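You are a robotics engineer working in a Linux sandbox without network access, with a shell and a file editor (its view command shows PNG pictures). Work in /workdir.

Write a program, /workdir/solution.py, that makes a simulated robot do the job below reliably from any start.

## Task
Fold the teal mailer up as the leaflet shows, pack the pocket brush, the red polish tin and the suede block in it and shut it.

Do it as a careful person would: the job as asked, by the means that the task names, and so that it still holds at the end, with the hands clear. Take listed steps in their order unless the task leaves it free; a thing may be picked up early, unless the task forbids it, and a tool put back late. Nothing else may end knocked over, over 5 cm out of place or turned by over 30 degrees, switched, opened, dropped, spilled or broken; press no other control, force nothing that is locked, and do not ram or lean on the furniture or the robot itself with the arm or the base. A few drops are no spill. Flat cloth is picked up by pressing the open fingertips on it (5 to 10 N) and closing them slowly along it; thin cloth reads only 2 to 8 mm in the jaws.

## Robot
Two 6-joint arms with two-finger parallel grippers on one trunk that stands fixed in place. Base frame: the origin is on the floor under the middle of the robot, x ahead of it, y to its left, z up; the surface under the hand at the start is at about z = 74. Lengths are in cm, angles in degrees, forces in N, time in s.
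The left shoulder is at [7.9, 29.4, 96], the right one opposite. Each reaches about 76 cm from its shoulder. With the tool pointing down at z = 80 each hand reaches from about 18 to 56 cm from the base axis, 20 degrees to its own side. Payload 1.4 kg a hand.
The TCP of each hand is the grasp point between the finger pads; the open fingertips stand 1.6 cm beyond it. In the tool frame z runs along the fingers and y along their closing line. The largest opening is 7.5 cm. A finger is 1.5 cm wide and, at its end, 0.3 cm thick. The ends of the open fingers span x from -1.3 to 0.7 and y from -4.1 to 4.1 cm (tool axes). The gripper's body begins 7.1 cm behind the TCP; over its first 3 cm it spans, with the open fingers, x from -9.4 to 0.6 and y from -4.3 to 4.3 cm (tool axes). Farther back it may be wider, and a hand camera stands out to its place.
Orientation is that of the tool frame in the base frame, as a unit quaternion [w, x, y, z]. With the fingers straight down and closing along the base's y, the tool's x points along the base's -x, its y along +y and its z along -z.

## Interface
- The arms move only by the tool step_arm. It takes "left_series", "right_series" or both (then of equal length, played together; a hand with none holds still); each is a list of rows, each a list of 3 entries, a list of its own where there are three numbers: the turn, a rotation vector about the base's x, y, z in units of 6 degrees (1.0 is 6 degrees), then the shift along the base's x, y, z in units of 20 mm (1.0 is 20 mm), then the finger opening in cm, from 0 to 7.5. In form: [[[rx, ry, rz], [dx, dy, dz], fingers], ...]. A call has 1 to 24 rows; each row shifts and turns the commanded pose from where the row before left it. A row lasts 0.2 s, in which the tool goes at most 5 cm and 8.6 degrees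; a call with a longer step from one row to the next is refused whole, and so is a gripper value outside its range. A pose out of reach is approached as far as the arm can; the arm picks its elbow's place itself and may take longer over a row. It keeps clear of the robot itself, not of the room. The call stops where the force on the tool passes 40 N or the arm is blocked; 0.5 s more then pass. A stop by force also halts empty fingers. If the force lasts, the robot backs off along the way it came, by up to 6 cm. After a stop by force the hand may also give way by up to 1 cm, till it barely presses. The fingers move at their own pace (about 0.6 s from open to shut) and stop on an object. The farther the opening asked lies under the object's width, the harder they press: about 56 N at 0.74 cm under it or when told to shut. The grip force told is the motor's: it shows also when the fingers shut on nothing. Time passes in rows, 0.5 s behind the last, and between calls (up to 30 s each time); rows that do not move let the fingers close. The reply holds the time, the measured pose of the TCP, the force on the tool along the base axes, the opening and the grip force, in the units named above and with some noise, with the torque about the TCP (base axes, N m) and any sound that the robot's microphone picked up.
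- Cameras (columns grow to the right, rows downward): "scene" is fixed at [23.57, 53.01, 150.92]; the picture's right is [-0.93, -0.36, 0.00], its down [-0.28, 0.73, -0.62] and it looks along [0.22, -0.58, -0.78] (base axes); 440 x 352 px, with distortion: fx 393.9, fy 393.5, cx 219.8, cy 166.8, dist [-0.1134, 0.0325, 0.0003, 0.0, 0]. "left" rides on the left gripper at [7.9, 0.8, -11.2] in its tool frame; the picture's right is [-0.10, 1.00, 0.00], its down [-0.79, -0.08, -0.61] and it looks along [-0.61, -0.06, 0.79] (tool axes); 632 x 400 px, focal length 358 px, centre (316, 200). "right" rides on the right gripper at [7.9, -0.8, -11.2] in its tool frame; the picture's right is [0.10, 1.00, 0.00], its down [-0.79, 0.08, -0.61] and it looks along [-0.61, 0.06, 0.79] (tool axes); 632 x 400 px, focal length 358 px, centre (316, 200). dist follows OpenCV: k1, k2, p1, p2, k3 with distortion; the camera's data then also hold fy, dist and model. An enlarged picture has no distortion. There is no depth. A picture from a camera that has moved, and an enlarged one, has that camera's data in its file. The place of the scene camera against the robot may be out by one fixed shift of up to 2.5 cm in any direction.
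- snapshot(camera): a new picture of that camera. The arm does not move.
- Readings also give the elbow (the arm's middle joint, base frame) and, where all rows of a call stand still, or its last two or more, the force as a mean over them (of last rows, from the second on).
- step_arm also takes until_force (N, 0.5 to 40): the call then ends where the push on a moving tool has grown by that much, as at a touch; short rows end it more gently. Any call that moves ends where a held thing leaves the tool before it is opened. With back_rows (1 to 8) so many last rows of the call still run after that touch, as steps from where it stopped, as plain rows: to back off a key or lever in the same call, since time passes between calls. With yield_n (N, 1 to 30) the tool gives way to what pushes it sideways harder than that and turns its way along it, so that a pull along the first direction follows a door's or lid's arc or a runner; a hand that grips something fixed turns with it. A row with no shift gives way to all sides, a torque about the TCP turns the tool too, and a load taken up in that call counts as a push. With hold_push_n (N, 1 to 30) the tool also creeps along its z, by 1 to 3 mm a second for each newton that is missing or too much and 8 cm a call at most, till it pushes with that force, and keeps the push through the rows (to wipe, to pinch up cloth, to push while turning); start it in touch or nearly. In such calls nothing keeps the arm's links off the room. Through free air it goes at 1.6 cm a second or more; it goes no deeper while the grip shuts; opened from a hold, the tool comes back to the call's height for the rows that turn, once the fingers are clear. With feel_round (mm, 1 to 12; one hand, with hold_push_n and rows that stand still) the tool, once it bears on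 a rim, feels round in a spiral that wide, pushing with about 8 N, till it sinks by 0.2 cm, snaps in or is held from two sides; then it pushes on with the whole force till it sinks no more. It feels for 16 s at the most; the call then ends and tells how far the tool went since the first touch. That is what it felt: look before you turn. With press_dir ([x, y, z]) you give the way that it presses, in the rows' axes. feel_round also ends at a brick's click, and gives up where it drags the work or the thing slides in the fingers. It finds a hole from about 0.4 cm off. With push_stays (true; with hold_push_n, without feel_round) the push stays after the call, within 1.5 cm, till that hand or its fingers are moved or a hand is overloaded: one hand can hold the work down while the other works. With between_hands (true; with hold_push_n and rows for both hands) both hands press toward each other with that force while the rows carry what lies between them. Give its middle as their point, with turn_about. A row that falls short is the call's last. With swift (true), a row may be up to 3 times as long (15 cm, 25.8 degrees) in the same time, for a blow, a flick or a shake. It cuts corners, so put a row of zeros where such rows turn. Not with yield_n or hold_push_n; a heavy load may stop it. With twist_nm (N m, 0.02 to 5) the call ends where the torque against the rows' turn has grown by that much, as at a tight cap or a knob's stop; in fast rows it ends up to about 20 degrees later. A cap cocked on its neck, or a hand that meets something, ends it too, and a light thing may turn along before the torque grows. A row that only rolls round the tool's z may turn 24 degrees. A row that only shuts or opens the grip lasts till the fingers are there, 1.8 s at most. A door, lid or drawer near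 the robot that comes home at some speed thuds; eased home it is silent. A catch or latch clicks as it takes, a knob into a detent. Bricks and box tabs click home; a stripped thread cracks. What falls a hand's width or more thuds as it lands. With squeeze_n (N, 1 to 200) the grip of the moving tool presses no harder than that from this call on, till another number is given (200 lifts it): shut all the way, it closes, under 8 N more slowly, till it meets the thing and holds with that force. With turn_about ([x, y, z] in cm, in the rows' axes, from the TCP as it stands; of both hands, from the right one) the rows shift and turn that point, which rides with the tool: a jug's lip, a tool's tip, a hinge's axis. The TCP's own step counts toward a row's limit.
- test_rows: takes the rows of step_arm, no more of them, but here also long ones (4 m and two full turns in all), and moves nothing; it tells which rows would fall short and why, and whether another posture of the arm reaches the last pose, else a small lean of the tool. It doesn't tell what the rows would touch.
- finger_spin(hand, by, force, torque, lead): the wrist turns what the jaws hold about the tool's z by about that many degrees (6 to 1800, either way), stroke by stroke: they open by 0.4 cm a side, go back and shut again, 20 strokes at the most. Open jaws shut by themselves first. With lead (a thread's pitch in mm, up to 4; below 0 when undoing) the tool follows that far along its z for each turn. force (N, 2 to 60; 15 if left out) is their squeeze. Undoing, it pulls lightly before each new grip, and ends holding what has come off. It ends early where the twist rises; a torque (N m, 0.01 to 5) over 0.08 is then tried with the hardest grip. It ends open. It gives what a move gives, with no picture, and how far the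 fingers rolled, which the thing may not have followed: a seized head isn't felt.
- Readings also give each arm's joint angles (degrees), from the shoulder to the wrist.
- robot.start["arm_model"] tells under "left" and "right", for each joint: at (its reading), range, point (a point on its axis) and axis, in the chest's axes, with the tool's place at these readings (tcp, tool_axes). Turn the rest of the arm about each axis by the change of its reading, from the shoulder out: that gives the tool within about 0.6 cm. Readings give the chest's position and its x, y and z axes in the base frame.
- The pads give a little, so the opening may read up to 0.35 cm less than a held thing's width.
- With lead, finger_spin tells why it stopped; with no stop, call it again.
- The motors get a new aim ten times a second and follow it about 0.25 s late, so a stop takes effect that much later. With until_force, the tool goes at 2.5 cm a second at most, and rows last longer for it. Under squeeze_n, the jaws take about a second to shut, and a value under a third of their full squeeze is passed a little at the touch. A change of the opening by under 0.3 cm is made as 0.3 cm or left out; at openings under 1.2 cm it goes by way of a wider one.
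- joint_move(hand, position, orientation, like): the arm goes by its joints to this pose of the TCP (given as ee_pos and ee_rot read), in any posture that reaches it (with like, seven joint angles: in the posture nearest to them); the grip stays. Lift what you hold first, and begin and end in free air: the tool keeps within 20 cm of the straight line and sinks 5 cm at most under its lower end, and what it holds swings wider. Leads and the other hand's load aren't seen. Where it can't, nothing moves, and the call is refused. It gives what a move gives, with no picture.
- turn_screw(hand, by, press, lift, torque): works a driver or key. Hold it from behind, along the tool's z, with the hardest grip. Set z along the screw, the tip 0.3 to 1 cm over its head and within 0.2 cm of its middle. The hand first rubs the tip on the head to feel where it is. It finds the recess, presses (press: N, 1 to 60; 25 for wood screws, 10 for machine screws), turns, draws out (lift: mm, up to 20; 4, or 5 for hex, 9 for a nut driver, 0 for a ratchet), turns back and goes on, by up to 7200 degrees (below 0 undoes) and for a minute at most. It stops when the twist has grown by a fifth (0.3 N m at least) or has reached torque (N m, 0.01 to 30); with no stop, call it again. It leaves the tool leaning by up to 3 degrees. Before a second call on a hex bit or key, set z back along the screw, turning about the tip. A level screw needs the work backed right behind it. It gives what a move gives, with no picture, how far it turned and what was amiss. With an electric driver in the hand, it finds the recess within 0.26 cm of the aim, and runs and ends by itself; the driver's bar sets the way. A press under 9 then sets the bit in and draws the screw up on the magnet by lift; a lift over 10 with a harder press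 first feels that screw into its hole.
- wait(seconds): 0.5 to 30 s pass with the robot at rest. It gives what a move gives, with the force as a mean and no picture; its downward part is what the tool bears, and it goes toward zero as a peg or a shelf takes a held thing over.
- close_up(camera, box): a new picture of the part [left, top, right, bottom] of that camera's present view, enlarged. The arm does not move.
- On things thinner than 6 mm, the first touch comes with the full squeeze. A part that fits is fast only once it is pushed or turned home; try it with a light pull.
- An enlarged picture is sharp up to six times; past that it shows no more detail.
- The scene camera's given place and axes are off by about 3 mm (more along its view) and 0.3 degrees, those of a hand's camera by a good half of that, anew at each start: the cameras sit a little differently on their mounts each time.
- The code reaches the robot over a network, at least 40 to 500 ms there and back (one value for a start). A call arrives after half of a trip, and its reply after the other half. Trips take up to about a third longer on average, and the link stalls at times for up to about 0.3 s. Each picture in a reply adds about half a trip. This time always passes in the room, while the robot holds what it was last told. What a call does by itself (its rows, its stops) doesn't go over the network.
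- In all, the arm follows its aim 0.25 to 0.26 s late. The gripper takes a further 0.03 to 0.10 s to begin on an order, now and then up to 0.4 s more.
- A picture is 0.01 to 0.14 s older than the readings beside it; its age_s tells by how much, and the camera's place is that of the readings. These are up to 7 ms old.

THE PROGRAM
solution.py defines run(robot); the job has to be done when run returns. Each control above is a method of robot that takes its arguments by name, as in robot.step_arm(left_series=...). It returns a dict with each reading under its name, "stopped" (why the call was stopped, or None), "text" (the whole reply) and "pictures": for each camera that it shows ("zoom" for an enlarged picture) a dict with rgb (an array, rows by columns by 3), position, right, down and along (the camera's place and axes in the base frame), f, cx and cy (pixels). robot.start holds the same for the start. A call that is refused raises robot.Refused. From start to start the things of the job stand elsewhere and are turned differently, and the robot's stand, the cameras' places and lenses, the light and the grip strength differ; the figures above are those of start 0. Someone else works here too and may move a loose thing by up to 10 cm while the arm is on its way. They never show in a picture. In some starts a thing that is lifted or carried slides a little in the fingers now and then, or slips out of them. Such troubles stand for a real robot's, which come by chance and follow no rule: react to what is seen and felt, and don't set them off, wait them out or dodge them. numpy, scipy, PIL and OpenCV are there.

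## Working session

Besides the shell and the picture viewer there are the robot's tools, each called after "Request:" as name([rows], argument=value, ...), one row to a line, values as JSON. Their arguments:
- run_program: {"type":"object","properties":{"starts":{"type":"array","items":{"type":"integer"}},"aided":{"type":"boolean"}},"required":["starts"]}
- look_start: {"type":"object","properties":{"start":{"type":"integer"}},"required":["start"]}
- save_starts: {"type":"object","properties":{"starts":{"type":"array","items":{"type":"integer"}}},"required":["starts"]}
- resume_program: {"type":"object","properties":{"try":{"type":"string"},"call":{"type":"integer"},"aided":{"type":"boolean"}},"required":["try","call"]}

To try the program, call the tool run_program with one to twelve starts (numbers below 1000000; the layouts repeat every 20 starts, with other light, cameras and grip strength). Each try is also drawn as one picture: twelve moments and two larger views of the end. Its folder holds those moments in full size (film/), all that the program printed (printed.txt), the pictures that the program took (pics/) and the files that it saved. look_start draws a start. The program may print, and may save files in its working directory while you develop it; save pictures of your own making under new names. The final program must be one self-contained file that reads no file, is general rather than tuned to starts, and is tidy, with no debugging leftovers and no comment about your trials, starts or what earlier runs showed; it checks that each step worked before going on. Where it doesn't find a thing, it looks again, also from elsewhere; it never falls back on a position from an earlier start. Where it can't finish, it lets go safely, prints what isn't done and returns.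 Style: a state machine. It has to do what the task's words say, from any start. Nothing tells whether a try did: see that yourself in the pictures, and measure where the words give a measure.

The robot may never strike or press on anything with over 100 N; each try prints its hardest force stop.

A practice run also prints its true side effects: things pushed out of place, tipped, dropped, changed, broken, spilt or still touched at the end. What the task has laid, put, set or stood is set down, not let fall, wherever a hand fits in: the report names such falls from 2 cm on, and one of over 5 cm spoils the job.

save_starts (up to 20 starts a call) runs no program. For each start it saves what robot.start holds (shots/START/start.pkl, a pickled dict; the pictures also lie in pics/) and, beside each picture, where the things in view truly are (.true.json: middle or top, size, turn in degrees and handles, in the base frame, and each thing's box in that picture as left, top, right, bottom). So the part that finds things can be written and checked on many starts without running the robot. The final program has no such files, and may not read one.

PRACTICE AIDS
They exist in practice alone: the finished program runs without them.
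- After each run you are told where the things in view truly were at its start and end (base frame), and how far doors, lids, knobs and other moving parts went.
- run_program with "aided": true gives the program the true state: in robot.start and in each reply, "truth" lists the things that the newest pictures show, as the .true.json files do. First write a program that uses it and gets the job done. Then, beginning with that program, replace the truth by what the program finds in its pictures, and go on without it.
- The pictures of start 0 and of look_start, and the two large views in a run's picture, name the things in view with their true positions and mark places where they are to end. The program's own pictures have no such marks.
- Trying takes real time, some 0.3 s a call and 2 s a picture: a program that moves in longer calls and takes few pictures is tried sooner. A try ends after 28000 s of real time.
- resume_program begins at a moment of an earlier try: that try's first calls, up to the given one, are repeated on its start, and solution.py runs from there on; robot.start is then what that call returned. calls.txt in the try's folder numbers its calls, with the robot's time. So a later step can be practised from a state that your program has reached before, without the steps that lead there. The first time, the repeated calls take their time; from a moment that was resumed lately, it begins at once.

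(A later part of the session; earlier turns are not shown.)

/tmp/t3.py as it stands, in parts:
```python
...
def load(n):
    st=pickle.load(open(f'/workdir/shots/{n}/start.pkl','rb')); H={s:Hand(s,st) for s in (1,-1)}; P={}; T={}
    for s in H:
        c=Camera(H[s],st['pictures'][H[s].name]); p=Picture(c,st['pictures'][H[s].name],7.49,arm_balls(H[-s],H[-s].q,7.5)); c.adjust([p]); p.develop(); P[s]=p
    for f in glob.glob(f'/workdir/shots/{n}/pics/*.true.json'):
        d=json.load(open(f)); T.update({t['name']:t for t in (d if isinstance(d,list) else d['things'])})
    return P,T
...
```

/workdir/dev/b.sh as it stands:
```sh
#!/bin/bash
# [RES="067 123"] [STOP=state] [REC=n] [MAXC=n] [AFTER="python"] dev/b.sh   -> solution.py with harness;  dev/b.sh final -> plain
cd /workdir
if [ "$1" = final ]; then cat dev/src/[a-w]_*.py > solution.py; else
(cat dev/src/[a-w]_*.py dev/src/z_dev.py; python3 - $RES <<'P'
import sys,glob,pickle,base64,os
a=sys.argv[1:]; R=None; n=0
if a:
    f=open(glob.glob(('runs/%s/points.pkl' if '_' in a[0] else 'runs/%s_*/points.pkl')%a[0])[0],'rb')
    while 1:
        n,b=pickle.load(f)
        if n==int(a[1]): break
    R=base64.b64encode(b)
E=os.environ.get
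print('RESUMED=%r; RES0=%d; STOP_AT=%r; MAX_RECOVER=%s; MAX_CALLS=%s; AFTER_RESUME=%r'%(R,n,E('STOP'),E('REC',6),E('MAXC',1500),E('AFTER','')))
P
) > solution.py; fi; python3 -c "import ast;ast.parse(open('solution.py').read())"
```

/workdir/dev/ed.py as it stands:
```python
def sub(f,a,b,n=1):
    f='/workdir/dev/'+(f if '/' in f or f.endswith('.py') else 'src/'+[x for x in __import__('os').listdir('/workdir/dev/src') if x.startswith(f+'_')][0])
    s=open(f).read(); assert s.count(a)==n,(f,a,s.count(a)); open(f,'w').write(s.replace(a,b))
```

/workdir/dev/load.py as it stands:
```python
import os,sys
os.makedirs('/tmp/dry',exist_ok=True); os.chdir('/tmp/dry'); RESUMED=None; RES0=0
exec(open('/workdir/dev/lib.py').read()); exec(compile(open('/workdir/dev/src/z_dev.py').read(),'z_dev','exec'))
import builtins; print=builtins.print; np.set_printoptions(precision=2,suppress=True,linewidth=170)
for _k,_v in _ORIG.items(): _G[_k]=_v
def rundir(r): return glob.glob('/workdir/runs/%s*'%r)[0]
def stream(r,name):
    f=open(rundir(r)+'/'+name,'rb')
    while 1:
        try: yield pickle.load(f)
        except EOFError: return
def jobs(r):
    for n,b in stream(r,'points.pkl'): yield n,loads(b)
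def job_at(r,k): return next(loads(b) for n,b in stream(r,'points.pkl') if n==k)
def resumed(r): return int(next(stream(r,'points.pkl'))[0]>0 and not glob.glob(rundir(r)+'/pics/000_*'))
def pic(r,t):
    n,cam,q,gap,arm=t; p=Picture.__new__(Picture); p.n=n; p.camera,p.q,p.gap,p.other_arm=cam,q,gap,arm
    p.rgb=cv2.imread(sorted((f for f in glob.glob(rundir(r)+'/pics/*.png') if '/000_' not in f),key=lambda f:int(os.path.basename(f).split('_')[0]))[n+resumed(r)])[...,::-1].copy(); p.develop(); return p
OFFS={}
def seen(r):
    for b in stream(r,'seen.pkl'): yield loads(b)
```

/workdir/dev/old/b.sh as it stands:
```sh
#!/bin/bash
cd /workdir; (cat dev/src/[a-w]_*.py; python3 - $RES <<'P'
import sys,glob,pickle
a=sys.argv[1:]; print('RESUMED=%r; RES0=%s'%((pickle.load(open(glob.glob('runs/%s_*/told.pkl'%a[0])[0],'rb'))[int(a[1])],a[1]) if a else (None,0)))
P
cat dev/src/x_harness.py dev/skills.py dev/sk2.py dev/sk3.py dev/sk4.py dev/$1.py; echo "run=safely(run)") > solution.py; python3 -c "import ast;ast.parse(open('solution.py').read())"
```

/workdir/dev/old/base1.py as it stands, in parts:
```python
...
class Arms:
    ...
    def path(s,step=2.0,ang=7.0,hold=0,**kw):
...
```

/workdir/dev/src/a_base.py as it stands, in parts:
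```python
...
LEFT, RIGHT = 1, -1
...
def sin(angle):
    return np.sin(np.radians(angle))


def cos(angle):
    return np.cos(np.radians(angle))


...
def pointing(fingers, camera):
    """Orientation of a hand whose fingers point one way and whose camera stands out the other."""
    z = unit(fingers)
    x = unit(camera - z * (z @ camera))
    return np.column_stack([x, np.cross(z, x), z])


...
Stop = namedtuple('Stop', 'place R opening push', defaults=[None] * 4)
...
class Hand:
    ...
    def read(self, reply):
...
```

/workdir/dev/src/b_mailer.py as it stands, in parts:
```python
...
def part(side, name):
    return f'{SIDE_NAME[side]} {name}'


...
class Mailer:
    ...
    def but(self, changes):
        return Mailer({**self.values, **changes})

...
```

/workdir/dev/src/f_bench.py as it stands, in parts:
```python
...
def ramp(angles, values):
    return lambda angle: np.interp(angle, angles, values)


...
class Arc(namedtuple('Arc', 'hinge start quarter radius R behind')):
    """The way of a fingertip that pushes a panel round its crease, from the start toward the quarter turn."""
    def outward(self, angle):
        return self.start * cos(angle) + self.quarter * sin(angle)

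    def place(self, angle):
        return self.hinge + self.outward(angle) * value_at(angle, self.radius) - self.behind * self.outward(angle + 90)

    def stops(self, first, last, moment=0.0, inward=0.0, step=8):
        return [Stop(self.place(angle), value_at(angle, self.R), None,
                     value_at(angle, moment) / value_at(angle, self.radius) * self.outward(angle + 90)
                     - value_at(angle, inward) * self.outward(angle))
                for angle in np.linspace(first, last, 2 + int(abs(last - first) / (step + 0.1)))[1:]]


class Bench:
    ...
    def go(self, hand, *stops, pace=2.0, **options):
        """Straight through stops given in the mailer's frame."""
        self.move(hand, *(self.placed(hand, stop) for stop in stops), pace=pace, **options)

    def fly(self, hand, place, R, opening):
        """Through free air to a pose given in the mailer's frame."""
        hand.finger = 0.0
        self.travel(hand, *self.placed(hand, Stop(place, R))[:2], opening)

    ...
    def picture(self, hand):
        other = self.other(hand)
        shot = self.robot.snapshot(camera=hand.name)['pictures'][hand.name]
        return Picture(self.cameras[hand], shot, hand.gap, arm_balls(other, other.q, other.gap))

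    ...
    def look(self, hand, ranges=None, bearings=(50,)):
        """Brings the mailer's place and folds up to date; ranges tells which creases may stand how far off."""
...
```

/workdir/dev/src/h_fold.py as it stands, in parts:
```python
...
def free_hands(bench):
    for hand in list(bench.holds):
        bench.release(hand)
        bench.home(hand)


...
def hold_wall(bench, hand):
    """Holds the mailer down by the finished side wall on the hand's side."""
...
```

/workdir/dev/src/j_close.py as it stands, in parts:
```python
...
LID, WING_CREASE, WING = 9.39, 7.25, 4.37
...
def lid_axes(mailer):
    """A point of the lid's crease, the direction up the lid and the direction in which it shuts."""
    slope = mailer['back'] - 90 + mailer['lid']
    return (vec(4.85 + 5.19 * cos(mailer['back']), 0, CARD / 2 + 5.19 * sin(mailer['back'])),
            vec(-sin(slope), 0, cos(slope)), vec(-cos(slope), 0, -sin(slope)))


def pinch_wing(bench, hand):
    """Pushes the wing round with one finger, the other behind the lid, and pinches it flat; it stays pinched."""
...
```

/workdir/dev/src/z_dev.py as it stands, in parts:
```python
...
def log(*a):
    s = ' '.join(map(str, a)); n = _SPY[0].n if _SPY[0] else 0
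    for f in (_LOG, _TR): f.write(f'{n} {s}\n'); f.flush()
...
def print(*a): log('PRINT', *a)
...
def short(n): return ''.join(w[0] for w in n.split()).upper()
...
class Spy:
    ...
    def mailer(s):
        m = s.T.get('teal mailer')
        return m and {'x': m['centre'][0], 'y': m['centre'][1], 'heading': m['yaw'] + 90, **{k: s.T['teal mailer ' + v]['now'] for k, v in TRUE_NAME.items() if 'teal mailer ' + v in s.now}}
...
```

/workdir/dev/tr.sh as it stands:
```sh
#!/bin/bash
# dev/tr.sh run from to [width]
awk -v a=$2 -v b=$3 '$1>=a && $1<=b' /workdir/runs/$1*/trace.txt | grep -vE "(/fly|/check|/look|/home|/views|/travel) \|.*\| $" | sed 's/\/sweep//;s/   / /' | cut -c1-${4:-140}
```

```bash
cd /workdir && ls runs | tail -20; for s in 2 3 8; do echo "=== $s"; n=$(grep -m1 "STATE fold_flaps" runs/079_start$s/log.txt | cut -d' ' -f1); dev/tr.sh 079_start$s $((n)) $((n+16)) 170; done; grep -n "B=" runs/082_start6/trace.txt | tail -5 | cut -c1-150; python3 - <<'P'
import sys; sys.path.insert(0,'dev')
exec(open('dev/load.py').read())
for r,k in (('082_start6',409),('082_start7',417),('082_start10',446)):
    j=job_at(r,k); print({k:round(v,1) for k,v in j.bench.mailer.values.items()})
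P
```

```text
073_start5
074_start4
075_start17
076_start5
077_start5
078_start5
079_start1
079_start2
079_start3
079_start6
079_start7
079_start8
080_start7
081_start7
082_start1
082_start10
082_start11
082_start12
082_start6
082_start7
=== 2
415  saw views_into_box:6 [43.6 -0.1 361.9] d[0.2 -0.3 -0.1] LT=90(94) m48/0.92 0.0s
415  saw views_into_box:14 [43.6 -0.1 361.8] d[0.2 -0.3 -0.2] LT=90(94) m89/0.88 0.1s
415  inspect_box brush[44 4.3 176.4]*d[0.3 -0.4 -4.6] tin[44.5 0.1 1.4]*d[0.2 -0.2 0 ] block[43.7 -5.5 3.1]*d[0.2 -0.4 1.1]
415 STATE fold_flaps t=982 
418 hold_wall:13 |l e[0.1 0 -0.1] F[0 0 0] g0.6 | M[43.4 -0.1 0.1 2 0 ] block[43.6 -5.2 75.1 2 0 ]
419 hold_wall:14 |l e[0 0 -0.2] F[0 0 -11] g0.6 | 
421  saw hold_wall:15/look [43.6 -0.5 361.9] d[0.2 -0.4 -0.1] LT=90(94) m52/0.97 0.0s
424 pinch_wing:14 |r e[0 -0.1 -0.2] F[0 1 -0] g3.3 | 
425 pinch_wing:16 |r e[-0.1 0.1 -0.1] F[0 2 -0] g3.3 | L=-0 RW=100 block[43.4 -5.2 75.3 1 1 ]
426 pinch_wing:17 |r e[-0.1 -0.1 0.1] F[1 2 -1] g3.3 | L=-2 RW=135
427 pinch_wing:20 |r e[-0.2 -0.2 0 ] F[1 0 -0] g0.5 | RW=172 block[43.5 -5.2 75.1 1 0 ]
428 slip_off:1 |l e[0 0.1 0 ] F[-2 1 4] g2.5 | 
429 hold_lid:8 |r e[-0.1 -0.2 -0.3] F[1 0 -6] g0.5 | M[43.6 0 0.1 0 0 ] L=-1 brush[44.1 4.7 75.2 -1 0 ] tin[44.5 0.3 75.1 257 0 ]
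431  saw hold_lid:9/look [43.9 -0.1 359.6] d[0.3 -0.1 -0.4] L=-0(-1) m51/0.84 0.4s
=== 3
412  saw views_into_box:6 [43.1 0 362.7] d[0.4 0.1 0.7] RT=90(94) RI=90(85) m50/0.93 0.0s
412  saw views_into_box:14 [43.1 -0.1 362.7] d[0.4 0 0.7] RT=90(94) RI=90(85) m86/0.86 0.1s
412  inspect_box brush[43.5 4.5 -1.6]*d[0.3 0 -2.6] tin[43.5 -0.4 -0.9]*d[0.3 0.1 0 ] block[43.3 -5.5 3.1]*d[0.3 0 1.1]
412 STATE fold_flaps t=856 
415 hold_wall:13 |l e[-0.2 0.2 0 ] F[0 0 0] g0.6 | M[42.8 -0.4 0.1 2 0 ] block[43.1 -5.7 75.1 182 0 ]
416 hold_wall:14 |l e[-0.4 0.2 -0.2] F[0 0 -10] g0.6 | 
418  saw hold_wall:15/look [43 -0.4 362.8] d[0.2 0 0.8] RT=90(94) RI=90(85) m54/0.98 0.0s
420 pinch_wing:14 |r e[-0.1 -0.2 -0.5] F[-1 1 1] g3.3 | 
421 pinch_wing:16 |r e[-0.1 -0.1 -0.4] F[0 3 -1] g3.3 | M[42.6 -0.4 0.2 1 1 ] L=-0 RW=103 block[42.8 -5.7 75.2 180 1 ]
422 pinch_wing:17 |r e[-0.1 -0.2 -0.2] F[1 3 -1] g3.3 | L=-3 RW=136
423 pinch_wing:20 |r e[-0.1 -0.4 -0.4] F[0 1 -1] g0.5 | L=-0 RW=172
424 slip_off:1 |l e[-0.1 0.1 0.2] F[-1 1 2] g2.5 | 
425 hold_lid:8 |r e[-0.1 -0.4 -0.5] F[0 1 -6] g0.5 | M[42.9 -0.3 0.1 0 0 ] brush[43.5 4.4 75.2 -1 0 ] block[43 -5.6 75.1 179 0 ]
427  saw hold_lid:9/look [43.2 -0.1 360.5] d[0.3 0.2 0.5] L=-0(-0) RT=90(94) RI=90(85) m48/0.83 0.5s
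=== 8
423  saw views_into_box:6 [43.8 -0.1 -1.6] d[-0.1 -0.1 0.4] RT=90(95) RI=90(84) m63/0.93 0.0s
423  saw views_into_box:14 [43.8 -0.1 -2.1] d[-0.1 -0.1 -0.1] RT=90(95) RI=90(84) m96/0.84 0.2s
423  inspect_box brush[44.5 4.1 -7.9]*d[-0.2 -0.4 -5.9] tin[44.9 0.1 46.7]*d[-0.2 0 0 ] block[44.3 -5 -0.7]*d[-0.3 -0.1 1.3]
423 STATE fold_flaps t=773 
426 hold_wall:13 |l e[0.1 -0.2 -0.3] F[-1 0 1] g0.6 | M[43.9 -0.6 0.1 -2 0 ] brush[44.7 4.2 75.2 178 0 ] block[44.6 -5.2 75.1 -2 0 ]
427 hold_wall:14 |l e[-0.1 -0.2 -0.5] F[0 0 -10] g0.6 | 
429  saw hold_wall:15/look [43.6 -0.6 -1.6] d[-0.3 0 0.4] LT=90(94) RI=90(84) m54/0.99 0.0s
431 pinch_wing:14 |r e[0.2 0.1 0 ] F[0 1 -1] g3.3 | 
432 pinch_wing:16 |r e[0 0.2 -0.1] F[1 2 -0] g3.3 | RW=104 block[44.4 -5.2 75.3 -3 1 ]
433 pinch_wing:17 |r e[0.2 0.1 -0.1] F[1 2 -1] g3.3 | L=0 RW=139
434 pinch_wing:20 |r e[0 -0.1 -0.2] F[0 -1 -0] g0.5 | RW=172 block[44.4 -5.2 75.1 -3 0 ]
435 slip_off:1 |l e[0.1 -0.2 -0.1] F[0 1 1] g2.5 | 
436 hold_lid:8 |r e[-0.1 -0.1 -0.4] F[0 -1 -5] g0.5 | M[43.9 -0.5 0.1 -4 0 ]
438  saw hold_lid:9/look [43.9 -0.4 -3.8] d[0 0.1 0.2] L=0(0) RT=90(95) RI=90(84) m56/0.95 0.1s
203:227   push_ear:6/sweep |l e[0.2 0.2 -0.1] F[2 -1 -2] g0.0 | B=83 LBE=171
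232:254   push_ear:6/sweep |r e[-0.3 0.1 -0.2] F[1 1 -1] g0.0 | B=86 RBE=107
237:259   push_ear:6/sweep |r e[0.1 -0.1 -0.2] F[2 1 -2] g0.0 | B=84 RBE=169
276:294   lock_side_walls:20/check |r e[-0.3 0.1 -0.1] F[-2 -1 5] g7.5 | B=88 L=-1
417:422   hold_lid:8 |r e[-0.4 -1.3 -2.8] F[-1 0 -1] g0.0 | B=91 L=8 RW=11
{'x': np.float64(43.3), 'y': np.float64(0.5), 'heading': np.float64(360.9), 'front': 89.5, 'back': 89.5, 'lid': np.float64(-1.1), 'left back ear': 89.5, 'right back ear': 89.5, 'left front ear': 89.5, 'right front ear': 89.5, 'right outer': 89.5, 'right top': 89.5, 'right inner': 89.5, 'left outer': 89.5, 'left top': 89.5, 'left inner': 89.5}
{'x': np.float64(43.5), 'y': np.float64(-0.0), 'heading': np.float64(-1.4), 'front': 89.5, 'back': 89.5, 'lid': np.float64(-0.2), 'left back ear': 89.5, 'right back ear': 89.5, 'right front ear': 89.5, 'left front ear': 89.5, 'left outer': 89.5, 'left top': 89.5, 'left inner': 89.5, 'right outer': 89.5, 'right top': 89.5, 'right inner': 89.5}
{'x': np.float64(43.1), 'y': np.float64(-0.3), 'heading': np.float64(-0.9), 'front': 89.5, 'back': 89.5, 'lid': np.float64(-0.8), 'left back ear': 89.5, 'right back ear': 89.5, 'right front ear': 89.5, 'left front ear': 89.5, 'left outer': 89.5, 'left top': 89.5, 'left inner': 89.5, 'right outer': 89.5, 'right top': 89.5, 'right inner': 89.5}
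```

```bash
cd /workdir && for r in 079_start2 079_start3 079_start8 082_start6 082_start7 082_start10 082_start11 082_start12; do echo "$r: $(awk '$1<420' runs/$r/trace.txt | grep -v saw | grep -oE ' (L|RW|LW)=-?[0-9]+' | tr -d '\n')"; done; cat dev/src/b_mailer.py | sed -n 1,75p; cat dev/load.py
```

```text
079_start2:  L=5 L=10 L=6 L=2
079_start3:  L=5 L=10 L=6 L=2
079_start8:  L=5 L=9 L=12 L=9 L=4 L=2
082_start6:  L=2 L=4 L=1 L=-1 LW=-2 L=15 RW=19 L=17 RW=13
082_start7:  L=2 L=5 L=1 L=-1
082_start10:  L=2 L=5 L=1 L=-0
082_start11:  L=2 L=5 L=1 L=-0
082_start12:  L=8 L=15 L=11 L=5 L=12 L=4 L=2 LW=5 LW=1

# ---------------------------------------------------------------- the mailer's shape

CARD = 0.16


def mirrored(points):
    return points + [(x, -y) for x, y in points[::-1]]


def part(side, name):
    return f'{SIDE_NAME[side]} {name}'


def build_panels():
    """name -> (parent, point on the crease, direction from the crease outward, outline) on the flat blank."""
    notch = [(-10.01 + 1.05 * cos(angle), 1.05 * sin(angle)) for angle in (15, 45, 70, 90)]
    corner = [(22.0 + 2.1 * sin(angle), 4.72 + 2.1 * cos(angle)) for angle in (0, 22, 45, 68, 90)]
    ear = [(5.1, 7.84), (5.1, 11.85), (5.5, 12.22), (8.3, 12.22), (9.75, 9.75), (9.85, 7.84)]
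    wing = [(10.25, 7.25), (10.3, 7.8), (10.55, 8.5), (11.37, 9.6), (12.68, 10.69), (14.15, 11.62),
            (17.45, 11.62), (18.95, 7.25)]
    panels = {
        'floor': (None, None, None, mirrored([(-4.85, 8.08), (4.85, 8.08)])),
        'front': ('floor', -4.85 * X, -X, mirrored(notch + [(-10.01, 7.84), (-4.85, 7.84)])),
        'back': ('floor', 4.85 * X, X, mirrored([(4.85, 7.84), (10.04, 7.84)])),
        'lid': ('back', 10.04 * X, X, mirrored([(10.04, 7.25), (19.43, 7.25)])),
        'tuck': ('lid', 19.43 * X, X, mirrored([(19.43, 6.82)] + corner)),
    }
    for side in (LEFT, RIGHT):
        for name, parent, y, outline in (
                ('outer', 'floor', 8.08, [(-4.9, 8.08), (-4.9, 13.28), (4.9, 13.28), (4.9, 8.08)]),
                ('top', part(side, 'outer'), 13.28, [(-4.62, 13.28), (-4.6, 13.77), (4.6, 13.77), (4.62, 13.28)]),
                ('inner', part(side, 'top'), 13.77, [(-4.6, 13.77), (-4.32, 18.76), (4.32, 18.76), (4.6, 13.77)]),
                ('front ear', 'front', 7.84, [(-x, y) for x, y in ear]),
                ('back ear', 'back', 7.84, ear),
                ('wing', 'lid', 7.25, wing)):
            panels[part(side, name)] = parent, side * y * Y, side * Y, [(x, side * y) for x, y in outline]
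    return panels


PANELS = build_panels()
CREASES = list(PANELS)[1:]


def panel_frames(folds):
    """name -> (R, shift) that carry a point of the flat blank to its folded place in the mailer's frame."""
    frames = {'floor': (np.eye(3), CARD / 2 * Z)}
    for name in CREASES:
        parent, crease, outward, _ = PANELS[name]
        R, shift = frames[parent]
        own = turn(np.array([outward[1], -outward[0], 0]) * folds.get(name, 0.0))
        frames[name] = R @ own, shift + R @ (crease - own @ crease)
    return frames


def outline_samples(spacing):
    """Panel index, place and outward direction of points along every panel's outline."""
    samples = []
    for index, (*_, outline) in enumerate(PANELS.values()):
        corners = np.array([(x, y, 0) for x, y in outline])
        following = np.roll(corners, -1, axis=0)
        normal = unit(np.cross(corners, following).sum(axis=0))
        for start, end in zip(corners, following):
            count = round(np.linalg.norm(end - start) / spacing)
            samples += [(index, start + (end - start) * (i + 0.5) / count, unit(np.cross(end - start, normal)))
                        for i in range(count)]
    return [np.array(column) for column in zip(*samples)]


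def face_samples(spacing):
    """Panel index and place of points all over the panels."""
    samples = [(index, (x, y, 0)) for index, (*_, outline) in enumerate(PANELS.values())
               for x in np.arange(-10, 25, spacing) for y in np.arange(-20, 20, spacing)
               if cv2.pointPolygonTest(np.float32(outline), (x, y), False) > 0]
    return [np.concatenate(pair) for pair in zip(zip(*samples), outline_samples(spacing))]
import os,sys
os.makedirs('/tmp/dry',exist_ok=True); os.chdir('/tmp/dry'); RESUMED=None; RES0=0
exec(open('/workdir/dev/lib.py').read()); exec(compile(open('/workdir/dev/src/z_dev.py').read(),'z_dev','exec'))
import builtins; print=builtins.print; np.set_printoptions(precision=2,suppress=True,linewidth=170)
for _k,_v in _ORIG.items(): _G[_k]=_v
def rundir(r): return glob.glob('/workdir/runs/%s*'%r)[0]
def stream(r,name):
    f=open(rundir(r)+'/'+name,'rb')
    while 1:
        try: yield pickle.load(f)
        except EOFError: return
def jobs(r):
    for n,b in stream(r,'points.pkl'): yield n,loads(b)
def job_at(r,k): return next(loads(b) for n,b in stream(r,'points.pkl') if n==k)
def resumed(r): return int(next(stream(r,'points.pkl'))[0]>0 and not glob.glob(rundir(r)+'/pics/000_*'))
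def pic(r,t):
    n,cam,q,gap,arm=t; p=Picture.__new__(Picture); p.n=n; p.camera,p.q,p.gap,p.other_arm=cam,q,gap,arm
    p.rgb=cv2.imread(sorted((f for f in glob.glob(rundir(r)+'/pics/*.png') if '/000_' not in f),key=lambda f:int(os.path.basename(f).split('_')[0]))[n+resumed(r)])[...,::-1].copy(); p.develop(); return p
OFFS={}
def seen(r):
    for b in stream(r,'seen.pkl'): yield loads(b)
```

```bash
cd /workdir && ls runs/079_start2 runs/082_start6 runs/082_start6/film; ls dev/old; python3 - <<'P'
import sys; sys.path.insert(0,'dev')
exec(open('dev/load.py').read())
for r,k in (('079_start2',415),('079_start3',412),('079_start8',423),('082_start6',409),('082_start7',417),('082_start10',446)):
    j=job_at(r,k); m=j.bench.mailer; print(r,{k:round(float(m[k]),1) for k in ('lid','back','tuck','left wing','right wing')}, j.bench.hands[-1].errors)
P
```

```text
runs/079_start2:
calls.txt
film
film.png
log.txt
pics
points.pkl
printed.txt
seen.pkl
solution.py
trace.txt

runs/082_start6:
calls.txt
film
film.png
log.txt
pics
points.pkl
printed.txt
seen.pkl
solution.py
trace.txt

runs/082_start6/film:
00_0s.png
01_39s.png
02_82s.png
03_119s.png
04_172s.png
05_243s.png
06_381s.png
07_537s.png
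08_699s.png
09_820s.png
10_961s.png
11_1115s.png
b.sh
base0.py
base1.py
e1.py
e2.py
e3.py
e4.py
fric.py
fric2.py
fric3.py
src
stiff.py
stiff2.py
stiff3.py
x1.py
x10.py
x11.py
x12.py
x13.py
x14.py
x15.py
x2.py
x2b.py
x3.py
x4.py
x5.py
x6.py
x7.py
x8.py
x9.py
x_harness.py
079_start2 {'lid': -0.2, 'back': 89.5, 'tuck': 0.0, 'left wing': 0.0, 'right wing': 0.0} [-0.4  -0.06  0.52  0.39 -0.67  0.81  0.24 -0.4  -0.07 -0.38 -0.69 -0.1  -0.15  0.01  0.01]
079_start3 {'lid': -0.1, 'back': 89.5, 'tuck': 0.0, 'left wing': 0.0, 'right wing': 0.0} [ 0.14 -0.3   0.12 -1.25  0.35 -0.32 -0.23 -0.28 -0.08 -0.35 -0.59  0.03 -0.14  0.11 -0.06]
079_start8 {'lid': 0.5, 'back': 89.5, 'tuck': 0.0, 'left wing': 0.0, 'right wing': 0.0} [ 0.03  0.03  0.95 -0.38  0.62  2.94 -0.19 -0.21  0.02 -0.45 -0.98  0.01  0.1  -0.07  0.11]
082_start6 {'lid': -1.1, 'back': 89.5, 'tuck': 0.0, 'left wing': 0.0, 'right wing': 0.0} [-0.34 -0.22  0.6  -0.4  -3.32 -2.06  0.2  -0.03 -0.14 -0.64 -0.8  -0.09  0.14  0.19  0.13]
082_start7 {'lid': -0.2, 'back': 89.5, 'tuck': 0.0, 'left wing': 0.0, 'right wing': 0.0} [-0.45  0.57  0.68  2.08 -0.55  0.22  0.54 -0.16 -0.22 -0.58 -1.31 -0.11 -0.17 -0.05 -0.01]
082_start10 {'lid': -0.8, 'back': 89.5, 'tuck': 0.0, 'left wing': 0.0, 'right wing': 0.0} [-0.    0.28  0.58 -0.3   1.39 -2.62  0.09 -0.18 -0.03 -0.13 -0.87 -0.    0.13 -0.08  0.13]
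```

```bash
cd /workdir && diff <(cut -c1-200 runs/079_start2/solution.py) <(cut -c1-200 runs/082_start6/solution.py) | head -120; grep -v "^RESUMED" runs/079_start6/log.txt | tail -5 | cut -c1-200; for s in 1 6 7; do grep -E "pinch_wing:(16|20)" runs/079_start$s/trace.txt | head -3 | cut -c1-140; done
```

```text
1441c1441,1442
<     bench.go(hand, Stop(*pose(-1.3, span + 0.7, 0.4)), Stop(*pose(-1.3, span + 0.7), push=down), pace=1.5)
---
>     bench.go(hand, *(Stop(*pose(-1.3, span + 0.7, lift)) for lift in (1.8, 1.1, 0.6, 0.3)),
>              Stop(*pose(-1.3, span + 0.7), push=down), pace=1.5)
1467,1468c1468,1469
<     bench.sweep(lifter, arc, (0, 15, 30, 48), ramp([0, 15, 30], [4, 20, 12]))
<     bench.go(lifter, *arc.stops(48, 10, step=15), Stop(vec(-12, b, 2.5)), Stop(vec(-13, b, 8)))
---
>     bench.sweep(lifter, arc, (0, 15, 30, 52, 76), ramp([0, 15, 30], [4, 20, 12]))
>     bench.go(lifter, *arc.stops(76, 20, step=15), Stop(vec(-12, b, 4.5)), Stop(vec(-13, b, 13)))
1470c1471
<     bench.expect({'back': 17})
---
>     bench.expect({'back': 30})
1482c1483
<         bench.fly(hand, vec(-3.8, 0, 5.5) - 6 * foot[:, 2], foot, 0)
---
>         bench.fly(hand, vec(-5, 0, 12), foot, 0)
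1484c1485
<         bench.go(hand, Stop(vec(-3.3, 0, 4)), Stop(vec(-3.8, 0, 0.7)), pace=1)
---
>         bench.go(hand, Stop(vec(-2.5, 0, 8)), Stop(vec(-3.3, 0, 4)), Stop(vec(-3.8, 0, 0.7)), pace=1)
1497c1498
<     arc = Arc(BACK_CREASE, X, Z, ramp([0, 50, 75, 115], [17, 17, 12, 4.5]), blade, 0.25)
---
>     arc = Arc(BACK_CREASE, X, Z, ramp([0, 45, 57, 72, 95], [17, 17, 12, 8, 4.5]), blade, 0.25)
1503c1504
<         angles = [10, 30, 50, 75, 95, 115, 139]
---
>         angles = [10, 45, 57, 72, 95, 115, 139]
1506c1507
<         angles = [start - 25] + [angle for angle in (75, 95, 115, 139) if angle > start - 15]
---
>         angles = [start - 25] + [angle for angle in (57, 72, 95, 115, 139) if angle > start - 15]
1508c1509
<     bench.sweep(lifter, arc, angles, ramp([15, 40], [0, 11]), gain=0.3, most=11)
---
>     bench.sweep(lifter, arc, angles, ramp([25, 65], [0, 11]), gain=0.3, most=11)
1571,1572c1572,1573
<     return (on_front(angle, height, 5.3 * hand.side),
<             turn((angle - 90) * Y) @ leaning(0, 20 * hand.side, hand.side * Y))
---
>     return (on_front(angle, height, 4.6 * hand.side),
>             turn((angle - 90) * Y) @ leaning(0, 28 * hand.side, hand.side * Y))
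1619c1620
< WALL_JAWS = leaning(-28, 0, -X)
---
> WALL_JAWS = leaning(-31, 0, -X)
1623c1624
<     return vec(-0.6, 7.84 * hand.side, 2.6), WALL_JAWS
---
>     return vec(0.2, 7.84 * hand.side, 2.6), leaning(-46, 0, -X)
1652c1653
<     behind = arc.place(angles[0]) - 1.5 * arc.outward(angles[0] + 90) - 1.5 * inward * (angles[0] < -45)
---
>     behind = arc.place(angles[0]) - 1.5 * arc.outward(angles[0] + 90) - inward * (angles[0] < -45)
1656c1657
<     rest = angles[-1] / 2
---
>     rest = min(angles[-1], 165) / 2
1666a1668,1671
>     def under_wing(angle):
>         """Behind the mailer the wrist leans forward, away from the leaflet."""
>         return leaning(np.interp(angle, [-20, 30], [-16, 0]), side * np.interp(angle, [-60, 0], [45, 55]), -X)
> 
1672,1674c1677,1678
<         push_ear(bench, hand, wall, leaning(0, 55 * side, -X), (min(now, 0) - 30, 0, 50, 105),
<                  ramp([-50, -20, 40], [0, 4, 3.5]))
<     push_ear(bench, hand, wall, turn(-30 * Y) @ leaning(0, 47 * side, -X) @ turn(90 * side * Z), (20, 90, 157),
---
>         push_ear(bench, hand, wall, under_wing, (min(now, 0) - 30, 0, 50, 105), ramp([-50, -20, 40], [0, 4, 3.5]))
>     push_ear(bench, hand, wall, turn(-30 * Y) @ leaning(0, 47 * side, -X) @ turn(90 * side * Z), (20, 90, 171),
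1726a1731,1739
> def right_back_wall(bench, side):
>     """Pushes the back wall upright: while it leans out, its ear keeps the side wall from going down."""
>     hand, behind = bench.hands[side], vec(7.5, 6.3 * side, 3.8)
>     bench.fly(hand, behind + 6 * side * Y + 2 * Z, leaning(-12, 58 * side, -X), 0)
>     bench.go(hand, Stop(behind), Stop(behind - 2.4 * X, push=-1.8 * X), PAUSE, PAUSE, Stop(behind, push=NO_PUSH),
>              Stop(behind + 7 * side * Y + 3 * Z), pace=1)
>     bench.expect({'back': 90})
> 
> 
2316c2329
<             self.attempt('bend the back crease', 4, {'back': (0, 40), 'front': (0, 30)})
---
>             self.attempt('bend the back crease', 4, {'back': (0, 50), 'front': (0, 35)})
2367a2381,2382
>             if not bench.locked:
>                 right_back_wall(bench, side)
354 STATE lock_side_walls t=734 
366  saw lock_side_walls:18/check [44.1 0.6 363.4] d[0 0.6 0.4] RO=51 RT=39 RI=68(67) m93/0.95 0.8s
366 STATE fold_ears t=765 
366 STATE lock_side_walls t=765 
366 GIVEUP could not lock the right wall
```

```bash
cd /workdir && cat > /tmp/after.py <<'P'
hand=bench.hands[RIGHT]
hold_wall(bench, bench.hands[LEFT])
(crease, up, inward), out, gap = lid_axes(bench.mailer), hand.side * Y, 3.3
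R = pointing(-out * sin(52) - up * cos(52), up)
arc = Arc(crease + 5.4 * up + WING_CREASE * out - gap / 2 * inward, out, inward, 2.8, R, 0.0)
bench.fly(hand, arc.place(-35) + 6 * out + 2 * Z, R, gap)
bench.go(hand, Stop(arc.place(-35)))
hand.finger = np.sign(R[:, 1] @ inward) * gap / 2
for a in range(-35,80,12):
    bench.go(hand, *arc.stops(a, a+12, ramp([-10, 15], [0, 5]), step=16), pace=1); log('angle',a+12, {short(k):round(v,1) for k,v in _SPY[0].mailer().items() if k in ('back','lid','right wing')})
    if a in (1,37): bench.picture(hand); bench.robot.close_up(camera='scene',box=[100,60,300,220])
job.state=None
P
RES="082_start7 417" AFTER="exec(open('/dev/null').read()) if 0 else exec(base64.b64decode('$(base64 -w0 /tmp/after.py)').decode(),{**globals(),'job':job,'bench':bench})" dev/b.sh; cat > dev/x.sh <<'P'
#!/bin/bash
# dev/x.sh "run call" file : build with the experiment in file run after the resume
RES="$1" AFTER="exec(base64.b64decode('$(base64 -w0 $2)').decode(),{**globals(),'job':job,'bench':bench})" /workdir/dev/b.sh
P
chmod +x dev/x.sh
```

```text
(no output)
```

Request:
resume_program(try="082_start7", call=417, aided=true)

```text
start 7: the program ran to its end; ended at 878 s after 22 calls; force stops 0; side effects: care box right dust is still touched; care box left side is still touched; care box left inner is still touched; picture: runs/083_start7/film.png
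truly, at the start (base frame, cm): teal mailer middle [32.3, 11.1, 74.1], turned -73.0 degrees; pocket brush middle [59.0, 40.8, 75.0], turned -9.0 degrees; teal mailer inside top [32.7, 11.2, 74.2], turned -73.0 degrees; red polish tin middle [42.6, -21.5, 74.9], turned -23.0 degrees; suede block middle [41.9, -13.3, 74.9], turned -69.0 degrees; teal mailer left outer wall middle [29.2, 21.4, 74.1], turned to -0.0 degrees (shut 90.0, open 0.0); teal mailer left back ear middle [36.4, 22.7, 74.1], turned to 0.0 degrees (shut 90.0, open 0.0); teal mailer left wall top middle [28.4, 24.1, 74.1], turned to -0.0 degrees (shut 90.0, open 0.0); teal mailer right inner wall middle [37.0, -4.5, 74.1], turned to -0.0 degrees (shut 90.0, open 0.0); teal mailer left inner wall middle [27.6, 26.7, 74.1], turned to -0.0 degrees (shut 90.0, open 0.0); teal mailer right wall top middle [36.2, -1.8, 74.1], turned to -0.0 degrees (shut 90.0, open 0.0); teal mailer right front ear middle [28.2, -0.5, 74.1], turned to -0.0 degrees (shut 90.0, open 0.0); teal mailer right outer wall middle [35.4, 0.9, 74.1], turned to -0.0 degrees (shut 90.0, open 0.0); teal mailer left front ear middle [22.5, 18.5, 74.1], turned to -0.0 degrees (shut 90.0, open 0.0); teal mailer back wall middle [39.5, 13.3, 74.1], turned to -0.0 degrees (shut 90.0, open 0.0); teal mailer left lid wing middle [44.0, 24.2, 74.1], turned to 0.0 degrees (shut 90.0, open 0.0)
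truly, at the end (base frame, cm): teal mailer middle [43.5, 0.0, 74.2], turned -92.0 degrees; pocket brush middle [44.4, 4.5, 75.3], turned -92.0 degrees; teal mailer inside top [43.9, 0.0, 74.3], turned -92.0 degrees; red polish tin middle [44.7, 0.0, 75.2], turned 118.0 degrees; suede block middle [43.0, -4.9, 75.3], turned -92.0 degrees; teal mailer left inner wall middle [43.8, 7.7, 76.7], turned to 84.9 degrees (shut 90.0, open 0.0); teal mailer left outer wall middle [43.8, 8.1, 76.7], turned to 90.4 degrees (shut 90.0, open 0.0); teal mailer left wall top middle [43.8, 7.9, 79.3], turned to 95.6 degrees (shut 90.0, open 0.0); teal mailer right lid wing middle [45.9, -8.9, 84.0], turned to 19.4 degrees (shut 90.0, open 0.0); teal mailer left back ear middle [46.5, 7.8, 76.5], turned to 89.7 degrees (shut 90.0, open 0.0); teal mailer right wall top middle [43.3, -7.7, 79.5], turned to 92.4 degrees (shut 90.0, open 0.0); teal mailer left lid wing middle [47.2, 9.2, 83.9], turned to -0.6 degrees (shut 90.0, open 0.0); teal mailer front wall middle [38.7, 0.3, 76.8], turned to 89.4 degrees (shut 90.0, open 0.0); teal mailer right back ear middle [46.0, -7.9, 76.7], turned to 89.4 degrees (shut 90.0, open 0.0); teal mailer lid middle [46.9, 0.1, 84.0], turned to 15.3 degrees (shut 90.0, open 0.0); teal mailer back wall middle [48.3, -0.1, 76.8], turned to 91.5 degrees (shut 90.0, open 0.0)
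truly, parts that move: teal mailer left outer wall turns from 90 (shut) to 0 (open) degrees: -0 at the start, -0 to 90.4 on the way, 90.4 at the end; teal mailer left back ear turns from 90 (shut) to 0 (open) degrees: 0 at the start, -50.9 to 168.4 on the way, 89.7 at the end; teal mailer left wall top turns from 90 (shut) to 0 (open) degrees: -0 at the start, -0 to 95.9 on the way, 95.6 at the end; teal mailer right inner wall turns from 90 (shut) to 0 (open) degrees: -0 at the start, -0.1 to 108 on the way, 86.8 at the end; teal mailer left inner wall turns from 90 (shut) to 0 (open) degrees: -0 at the start, -0 to 107.3 on the way, 84.9 at the end; teal mailer right wall top turns from 90 (shut) to 0 (open) degrees: -0 at the start, -0 to 103.4 on the way, 92.4 at the end; teal mailer right front ear turns from 90 (shut) to 0 (open) degrees: -0 at the start, -0 to 167.4 on the way, 89.4 at the end; teal mailer right outer wall turns from 90 (shut) to 0 (open) degrees: -0 at the start, -0 to 90.5 on the way, 89.5 at the end
```

```bash
cd /workdir && dev/tr.sh 083 417 470 150
```

```text
418 hold_wall:11/fly |r e[-0.1 0.3 -0.3] F[0 -1 3] g7.5 | M[43.7 0.2 0.1 -1 0 ] LO=90 LT=94 LI=85 LFE=89 RO=90 RT=92 RI=87 RFE=89 RBE=89 brush[44.4 4.
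419 hold_wall:11/fly |l e[0 0.1 -0.4] F[-3 1 4] g3.0 | F=89 B=89 LBE=89
420 hold_wall:13 |l e[0.1 -0.1 -0.4] F[1 0 -2] g0.6 | M[43.7 0 0.1 -1 0 ]
421 hold_wall:14 |l e[0 0 -0.6] F[0 0 -11] g0.6 | 
423  saw hold_wall:15/look [43.3 -0.2 -1.3] d[-0.4 -0.2 -0.3] LT=90(95) LI=90(85) m53/0.77 0.2s
425 <module>:6 |r e[-0.1 0.1 -0.6] F[0 1 -1] g3.3 | 
426 <module>:9 |r e[-0.2 0.1 -0.6] F[0 -1 0] g3.3 | RW=2
426 angle -23 {'B': 89.4, 'RW': 2.2}
427 <module>:9 |r e[0 0.1 -0.3] F[-1 -2 1] g3.3 | RW=4
427 angle -11 {'B': 89.7, 'RW': 4.1}
428 <module>:9 |r e[-0.2 0.2 -0.5] F[-2 -3 1] g3.3 | RW=7
428 angle 1 {'B': 90.3, 'RW': 7.3}
429 <module>:9 |r e[-0.3 0.3 -0.4] F[-2 0 0] g3.3 | B=91 RW=10
429 angle 13 {'B': 91.4, 'RW': 10.4}
432 <module>:9 |r e[-0.1 0.1 -0.5] F[-2 1 -0] g3.3 | RW=13
432 angle 25 {'B': 91.5, 'RW': 12.9}
433 <module>:9 |r e[0.1 0 -0.4] F[-2 2 -1] g3.3 | RW=16 block[43.1 -5 75.3 -1 1 ]
433 angle 37 {'B': 91.5, 'RW': 15.5}
434 <module>:9 |r e[0.2 -0.1 -0.3] F[-2 2 -1] g3.3 | RW=19
434 angle 49 {'B': 91.5, 'RW': 18.7}
437 <module>:9 |r e[0.4 -0.2 -0.1] F[-3 2 -1] g3.3 | 
437 angle 61 {'B': 91.5, 'RW': 20.0}
438 <module>:9 |r e[0.6 -0.3 0 ] F[-2 3 -1] g3.3 | RW=20
438 angle 73 {'B': 91.5, 'RW': 20.4}
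439 <module>:9 |r e[0.8 -0.4 0 ] F[-2 3 -2] g3.3 | M[43.5 0 0.2 -2 1 ] L=15
439 angle 85 {'L': 15.3, 'RW': 19.7}
439 DONE t=878 {'X': 44, 'Y': 0, 'H': -2, 'F': 89, 'L': 15, 'LO': 90, 'LT': 96, 'LI': 85, 'LFE': 90, 'LBE': 90, 'LW': -1, 'RT': 92, 'RBE': 89, 'RW': 2
```

```bash
cd /workdir && python3 - <<'P'
exec(open('/workdir/dev/ed.py').read())
sub('j','''    arc = Arc(crease + 5.4 * up + WING_CREASE * out - gap / 2 * inward, out, inward, 2.8, R, 0.0)
    pinch, wing = crease + 5.4 * up + 4.7 * out, part(hand.side, 'wing')
''','''    # The push is low on the lid and far out on the wing, so that the wing's crease gives before the lid's.
    arc = Arc(crease + 4.2 * up + WING_CREASE * out + (0.4 - gap / 2) * inward, out, inward,
              ramp([35, 90], [3.4, 2.6]), R, 0.0)
    pinch, wing = crease + 5 * up + 4.7 * out, part(hand.side, 'wing')
''')
sub('j','''    bench.fly(hand, arc.place(-35) + 6 * out + 2 * Z, R, gap)
    bench.go(hand, Stop(arc.place(-35)))
    hand.finger = np.sign(R[:, 1] @ inward) * gap / 2
    bench.go(hand, *arc.stops(-35, 90, ramp([-10, 15], [0, 5]), step=16), pace=1)
    bench.go(hand, Stop(arc.place(90) - 2.3 * out, push=1.25 * arc.outward(215)), pace=0.8)
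''','''    bench.fly(hand, arc.place(-40) + 6 * out + 2 * Z, R, gap)
    bench.go(hand, Stop(arc.place(-40)))
    hand.finger = np.sign(R[:, 1] @ inward) * gap / 2
    bench.go(hand, *arc.stops(-40, 30, ramp([-20, 10], [0, 7]), step=16), pace=1)
    bench.go(hand, *arc.stops(30, 90, ramp([30, 90], [7, 5]), step=16), pace=1)
    bench.go(hand, Stop(pinch + 0.25 * out + (gap / 2 - 0.5) * inward, push=1.25 * arc.outward(215)), pace=0.8)
''')
P
cat > /tmp/after.py <<'P'
import builtins
R_,L_=bench.hands[RIGHT],bench.hands[LEFT]
hold_wall(bench, L_)
bench.mailer=bench.mailer.but({'y':bench.mailer['y']+DY,'x':bench.mailer['x']+DX})
pinch_wing(bench,R_); log('gap',R_.gap); free_hands(bench); bench.look(R_,{'right wing':(0,120),'lid':(-5,30)})
hold_wall(bench, R_)
bench.mailer=bench.mailer.but({'y':bench.mailer['y']+DY,'x':bench.mailer['x']+DX})
pinch_wing(bench,L_); log('gap',L_.gap); free_hands(bench); bench.look(L_,{'left wing':(0,120),'lid':(-5,30)})
job.state=None
P
(echo "DX,DY=0,0.6"; cat /tmp/after.py) > /tmp/a1.py; dev/x.sh "082_start7 417" /tmp/a1.py
```

```text
(no output)
```

Request:
resume_program(try="082_start7", call=417, aided=true)

```text
start 7: the program ran to its end; ended at 937 s after 38 calls; force stops 0; side effects: none; picture: runs/084_start7/film.png
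truly, at the start (base frame, cm): teal mailer middle [32.3, 11.1, 74.1], turned -73.0 degrees; pocket brush middle [59.0, 40.8, 75.0], turned -9.0 degrees; teal mailer inside top [32.7, 11.2, 74.2], turned -73.0 degrees; red polish tin middle [42.6, -21.5, 74.9], turned -23.0 degrees; suede block middle [41.9, -13.3, 74.9], turned -69.0 degrees; teal mailer left outer wall middle [29.2, 21.4, 74.1], turned to -0.0 degrees (shut 90.0, open 0.0); teal mailer left back ear middle [36.4, 22.7, 74.1], turned to 0.0 degrees (shut 90.0, open 0.0); teal mailer left wall top middle [28.4, 24.1, 74.1], turned to -0.0 degrees (shut 90.0, open 0.0); teal mailer right inner wall middle [37.0, -4.5, 74.1], turned to -0.0 degrees (shut 90.0, open 0.0); teal mailer left inner wall middle [27.6, 26.7, 74.1], turned to -0.0 degrees (shut 90.0, open 0.0); teal mailer right wall top middle [36.2, -1.8, 74.1], turned to -0.0 degrees (shut 90.0, open 0.0); teal mailer right front ear middle [28.2, -0.5, 74.1], turned to -0.0 degrees (shut 90.0, open 0.0); teal mailer right outer wall middle [35.4, 0.9, 74.1], turned to -0.0 degrees (shut 90.0, open 0.0); teal mailer left front ear middle [22.5, 18.5, 74.1], turned to -0.0 degrees (shut 90.0, open 0.0); teal mailer back wall middle [39.5, 13.3, 74.1], turned to -0.0 degrees (shut 90.0, open 0.0); teal mailer left lid wing middle [44.0, 24.2, 74.1], turned to 0.0 degrees (shut 90.0, open 0.0)
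truly, at the end (base frame, cm): teal mailer middle [44.2, 0.4, 74.1], turned -92.0 degrees; pocket brush middle [45.1, 4.5, 75.2], turned -92.0 degrees; teal mailer inside top [44.6, 0.4, 74.2], turned -92.0 degrees; red polish tin middle [45.4, 0.0, 75.1], turned 117.0 degrees; suede block middle [43.6, -4.7, 75.1], turned -92.0 degrees; teal mailer tuck flap middle [49.1, 0.2, 91.1], turned to 0.0 degrees (shut 90.0, open 0.0); teal mailer left lid wing middle [47.5, 7.1, 84.2], turned to 101.4 degrees (shut 90.0, open 0.0); teal mailer left wall top middle [44.5, 8.3, 79.3], turned to 94.1 degrees (shut 90.0, open 0.0); teal mailer lid middle [49.1, 0.2, 84.0], turned to 0.1 degrees (shut 90.0, open 0.0); teal mailer left outer wall middle [44.5, 8.5, 76.7], turned to 89.5 degrees (shut 90.0, open 0.0); teal mailer left inner wall middle [44.5, 8.0, 76.7], turned to 85.1 degrees (shut 90.0, open 0.0); teal mailer front wall middle [39.3, 0.6, 76.7], turned to 89.5 degrees (shut 90.0, open 0.0); teal mailer right lid wing middle [46.9, -7.1, 84.2], turned to 85.8 degrees (shut 90.0, open 0.0); teal mailer right wall top middle [43.9, -7.5, 79.3], turned to 92.2 degrees (shut 90.0, open 0.0); teal mailer right outer wall middle [43.9, -7.7, 76.7], turned to 89.5 degrees (shut 90.0, open 0.0); teal mailer back wall middle [49.1, 0.2, 76.7], turned to 89.6 degrees (shut 90.0, open 0.0)
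truly, parts that move: teal mailer left outer wall turns from 90 (shut) to 0 (open) degrees: -0 at the start, -0 to 90 on the way, 89.5 at the end; teal mailer left back ear turns from 90 (shut) to 0 (open) degrees: 0 at the start, 0 to 89.5 on the way, 89.5 at the end; teal mailer left wall top turns from 90 (shut) to 0 (open) degrees: -0 at the start, -0 to 95.6 on the way, 94.1 at the end; teal mailer right inner wall turns from 90 (shut) to 0 (open) degrees: -0 at the start, -0 to 87.6 on the way, 87 at the end; teal mailer left inner wall turns from 90 (shut) to 0 (open) degrees: -0 at the start, -0 to 85.3 on the way, 85.1 at the end; teal mailer right wall top turns from 90 (shut) to 0 (open) degrees: -0 at the start, -0 to 93.3 on the way, 92.2 at the end; teal mailer right front ear turns from 90 (shut) to 0 (open) degrees: -0 at the start, -0 to -0 on the way, -0 at the end; teal mailer right outer wall turns from 90 (shut) to 0 (open) degrees: -0 at the start, -0 to 90 on the way, 89.5 at the end
```

```bash
cd /workdir && dev/tr.sh 084 420 470 130
```

```text
420 hold_wall:13 |l e[0.1 -0.1 -0.4] F[1 0 -1] g0.6 | M[43.7 0 0.1 -1 0 ]
421 hold_wall:14 |l e[-0.1 0 -0.6] F[0 0 -11] g0.6 | 
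423  saw hold_wall:15/look [43.3 -0.3 -1.3] d[-0.4 -0.3 -0.3] LT=90(95) LI=90(85) m52/0.77 0.1s
425 pinch_wing:16 |r e[-0.3 0.1 -0.7] F[-1 0 -0] g3.3 | 
426 pinch_wing:18 |r e[0.2 0.1 -0.5] F[-4 0 0] g3.3 | M[43.4 -0.1 0.2 -3 1 ] B=92 L=12 RW=18 brush[44.3 4.3 75.3 -3 1 ] tin[44.6 -
427 pinch_wing:19 |r e[-0.3 0.5 -0.5] F[-1 0 0] g3.3 | L=-1 RW=123
428 pinch_wing:20 |r e[0 0.2 -0.4] F[1 1 -0] g3.3 | RW=146
429 pinch_wing:23 |r e[-0.2 0.2 -0.3] F[0 -1 1] g0.7 | B=89 RW=172
429 gap 0.67
430 slip_off:1 |l e[0.2 -0.1 0.1] F[-3 1 4] g2.5 | 
431 free_hands:3/home |l e[-0.1 0 0 ] F[0 0 4] g2.5 | brush[44.5 4.4 75.2 -3 0 ]
432 slip_off:1 |r e[-0.1 0.2 -0.3] F[0 0 -0] g6.2 | M[43.6 -0.1 0.1 -3 0 ] RW=102 block[43 -5.1 75.1 -2 0 ]
433 slip_off:3 |r e[0 0.2 -0.4] F[-2 -3 2] g6.2 | 
436  saw <module>:5/look [43.2 -0.3 -3.1] d[-0.4 -0.2 -0.1] L=-2(-2) LT=90(94) LI=90(85) RW=101(102) m54/0.76 0.6s
438 hold_wall:13 |r e[0.3 0.2 -0.2] F[2 0 -3] g0.6 | M[43.9 0.6 0.1 -3 0 ] RW=86 brush[44.7 4.7 75.2 -2 0 ] tin[45 0.3 75.1 207 0 
439 hold_wall:14 |r e[0 0.4 -0.5] F[2 0 -13] g0.6 | 
441  saw hold_wall:15/look [43.5 0.3 -3.4] d[-0.4 -0.3 -0.4] LT=90(94) LI=90(85) RW=101(86) m41/0.83 0.1s
443 pinch_wing:15/fly |l e[-0.1 0.1 -0.2] F[-1 -1 0] g3.3 | RI=88
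444 pinch_wing:16 |l e[0.1 0.1 -0.3] F[1 -2 -1] g3.3 | 
445 pinch_wing:18 |l e[0 -0.1 -0.5] F[-1 -2 -0] g3.3 | B=92 L=8 LW=27
446 pinch_wing:19 |l e[0.1 -0.1 -0.3] F[0 -3 -0] g3.3 | L=2 LW=90
447 pinch_wing:20 |l e[0 0 -0.3] F[1 -2 -1] g3.3 | L=-2 LW=128
448 pinch_wing:23 |l e[0 0.1 -0.2] F[1 0 -0] g0.5 | LW=172
448 gap 0.48
449 slip_off:1 |r e[0.1 0.4 0 ] F[0 0 -0] g2.5 | M[44 0.5 0.1 -1 0 ] block[43.5 -4.6 75.1 -1 0 ]
450 free_hands:3/home |r e[0.1 0.3 0.1] F[0 0 1] g2.5 | B=89
451 slip_off:1 |l e[0.2 0.2 -0.3] F[0 -2 -1] g6.2 | M[44.3 0.4 0.1 -3 0 ] L=-0 LW=102 brush[45.3 4.5 75.2 -3 0 ] tin[45.5 0 75.1 2
452 slip_off:3 |l e[0.3 0.1 -0.1] F[0 0 -0] g6.2 | leaflet[67.4 10.8 87.3 -1 0 ]
455  saw <module>:8/look [43.8 0.1 -3 ] d[-0.4 -0.3 -1 ] L=0(0) LT=90(94) LI=90(85) LW=105(101) RW=92(86) m56/0.85 0.2s
455 DONE t=936 {'X': 44, 'Y': 0, 'H': -2, 'F': 90, 'B': 90, 'L': 0, 'T': 0, 'LO': 90, 'LT': 94, 'LI': 85, 'LW': 101, 'RO': 90, 'RT
```

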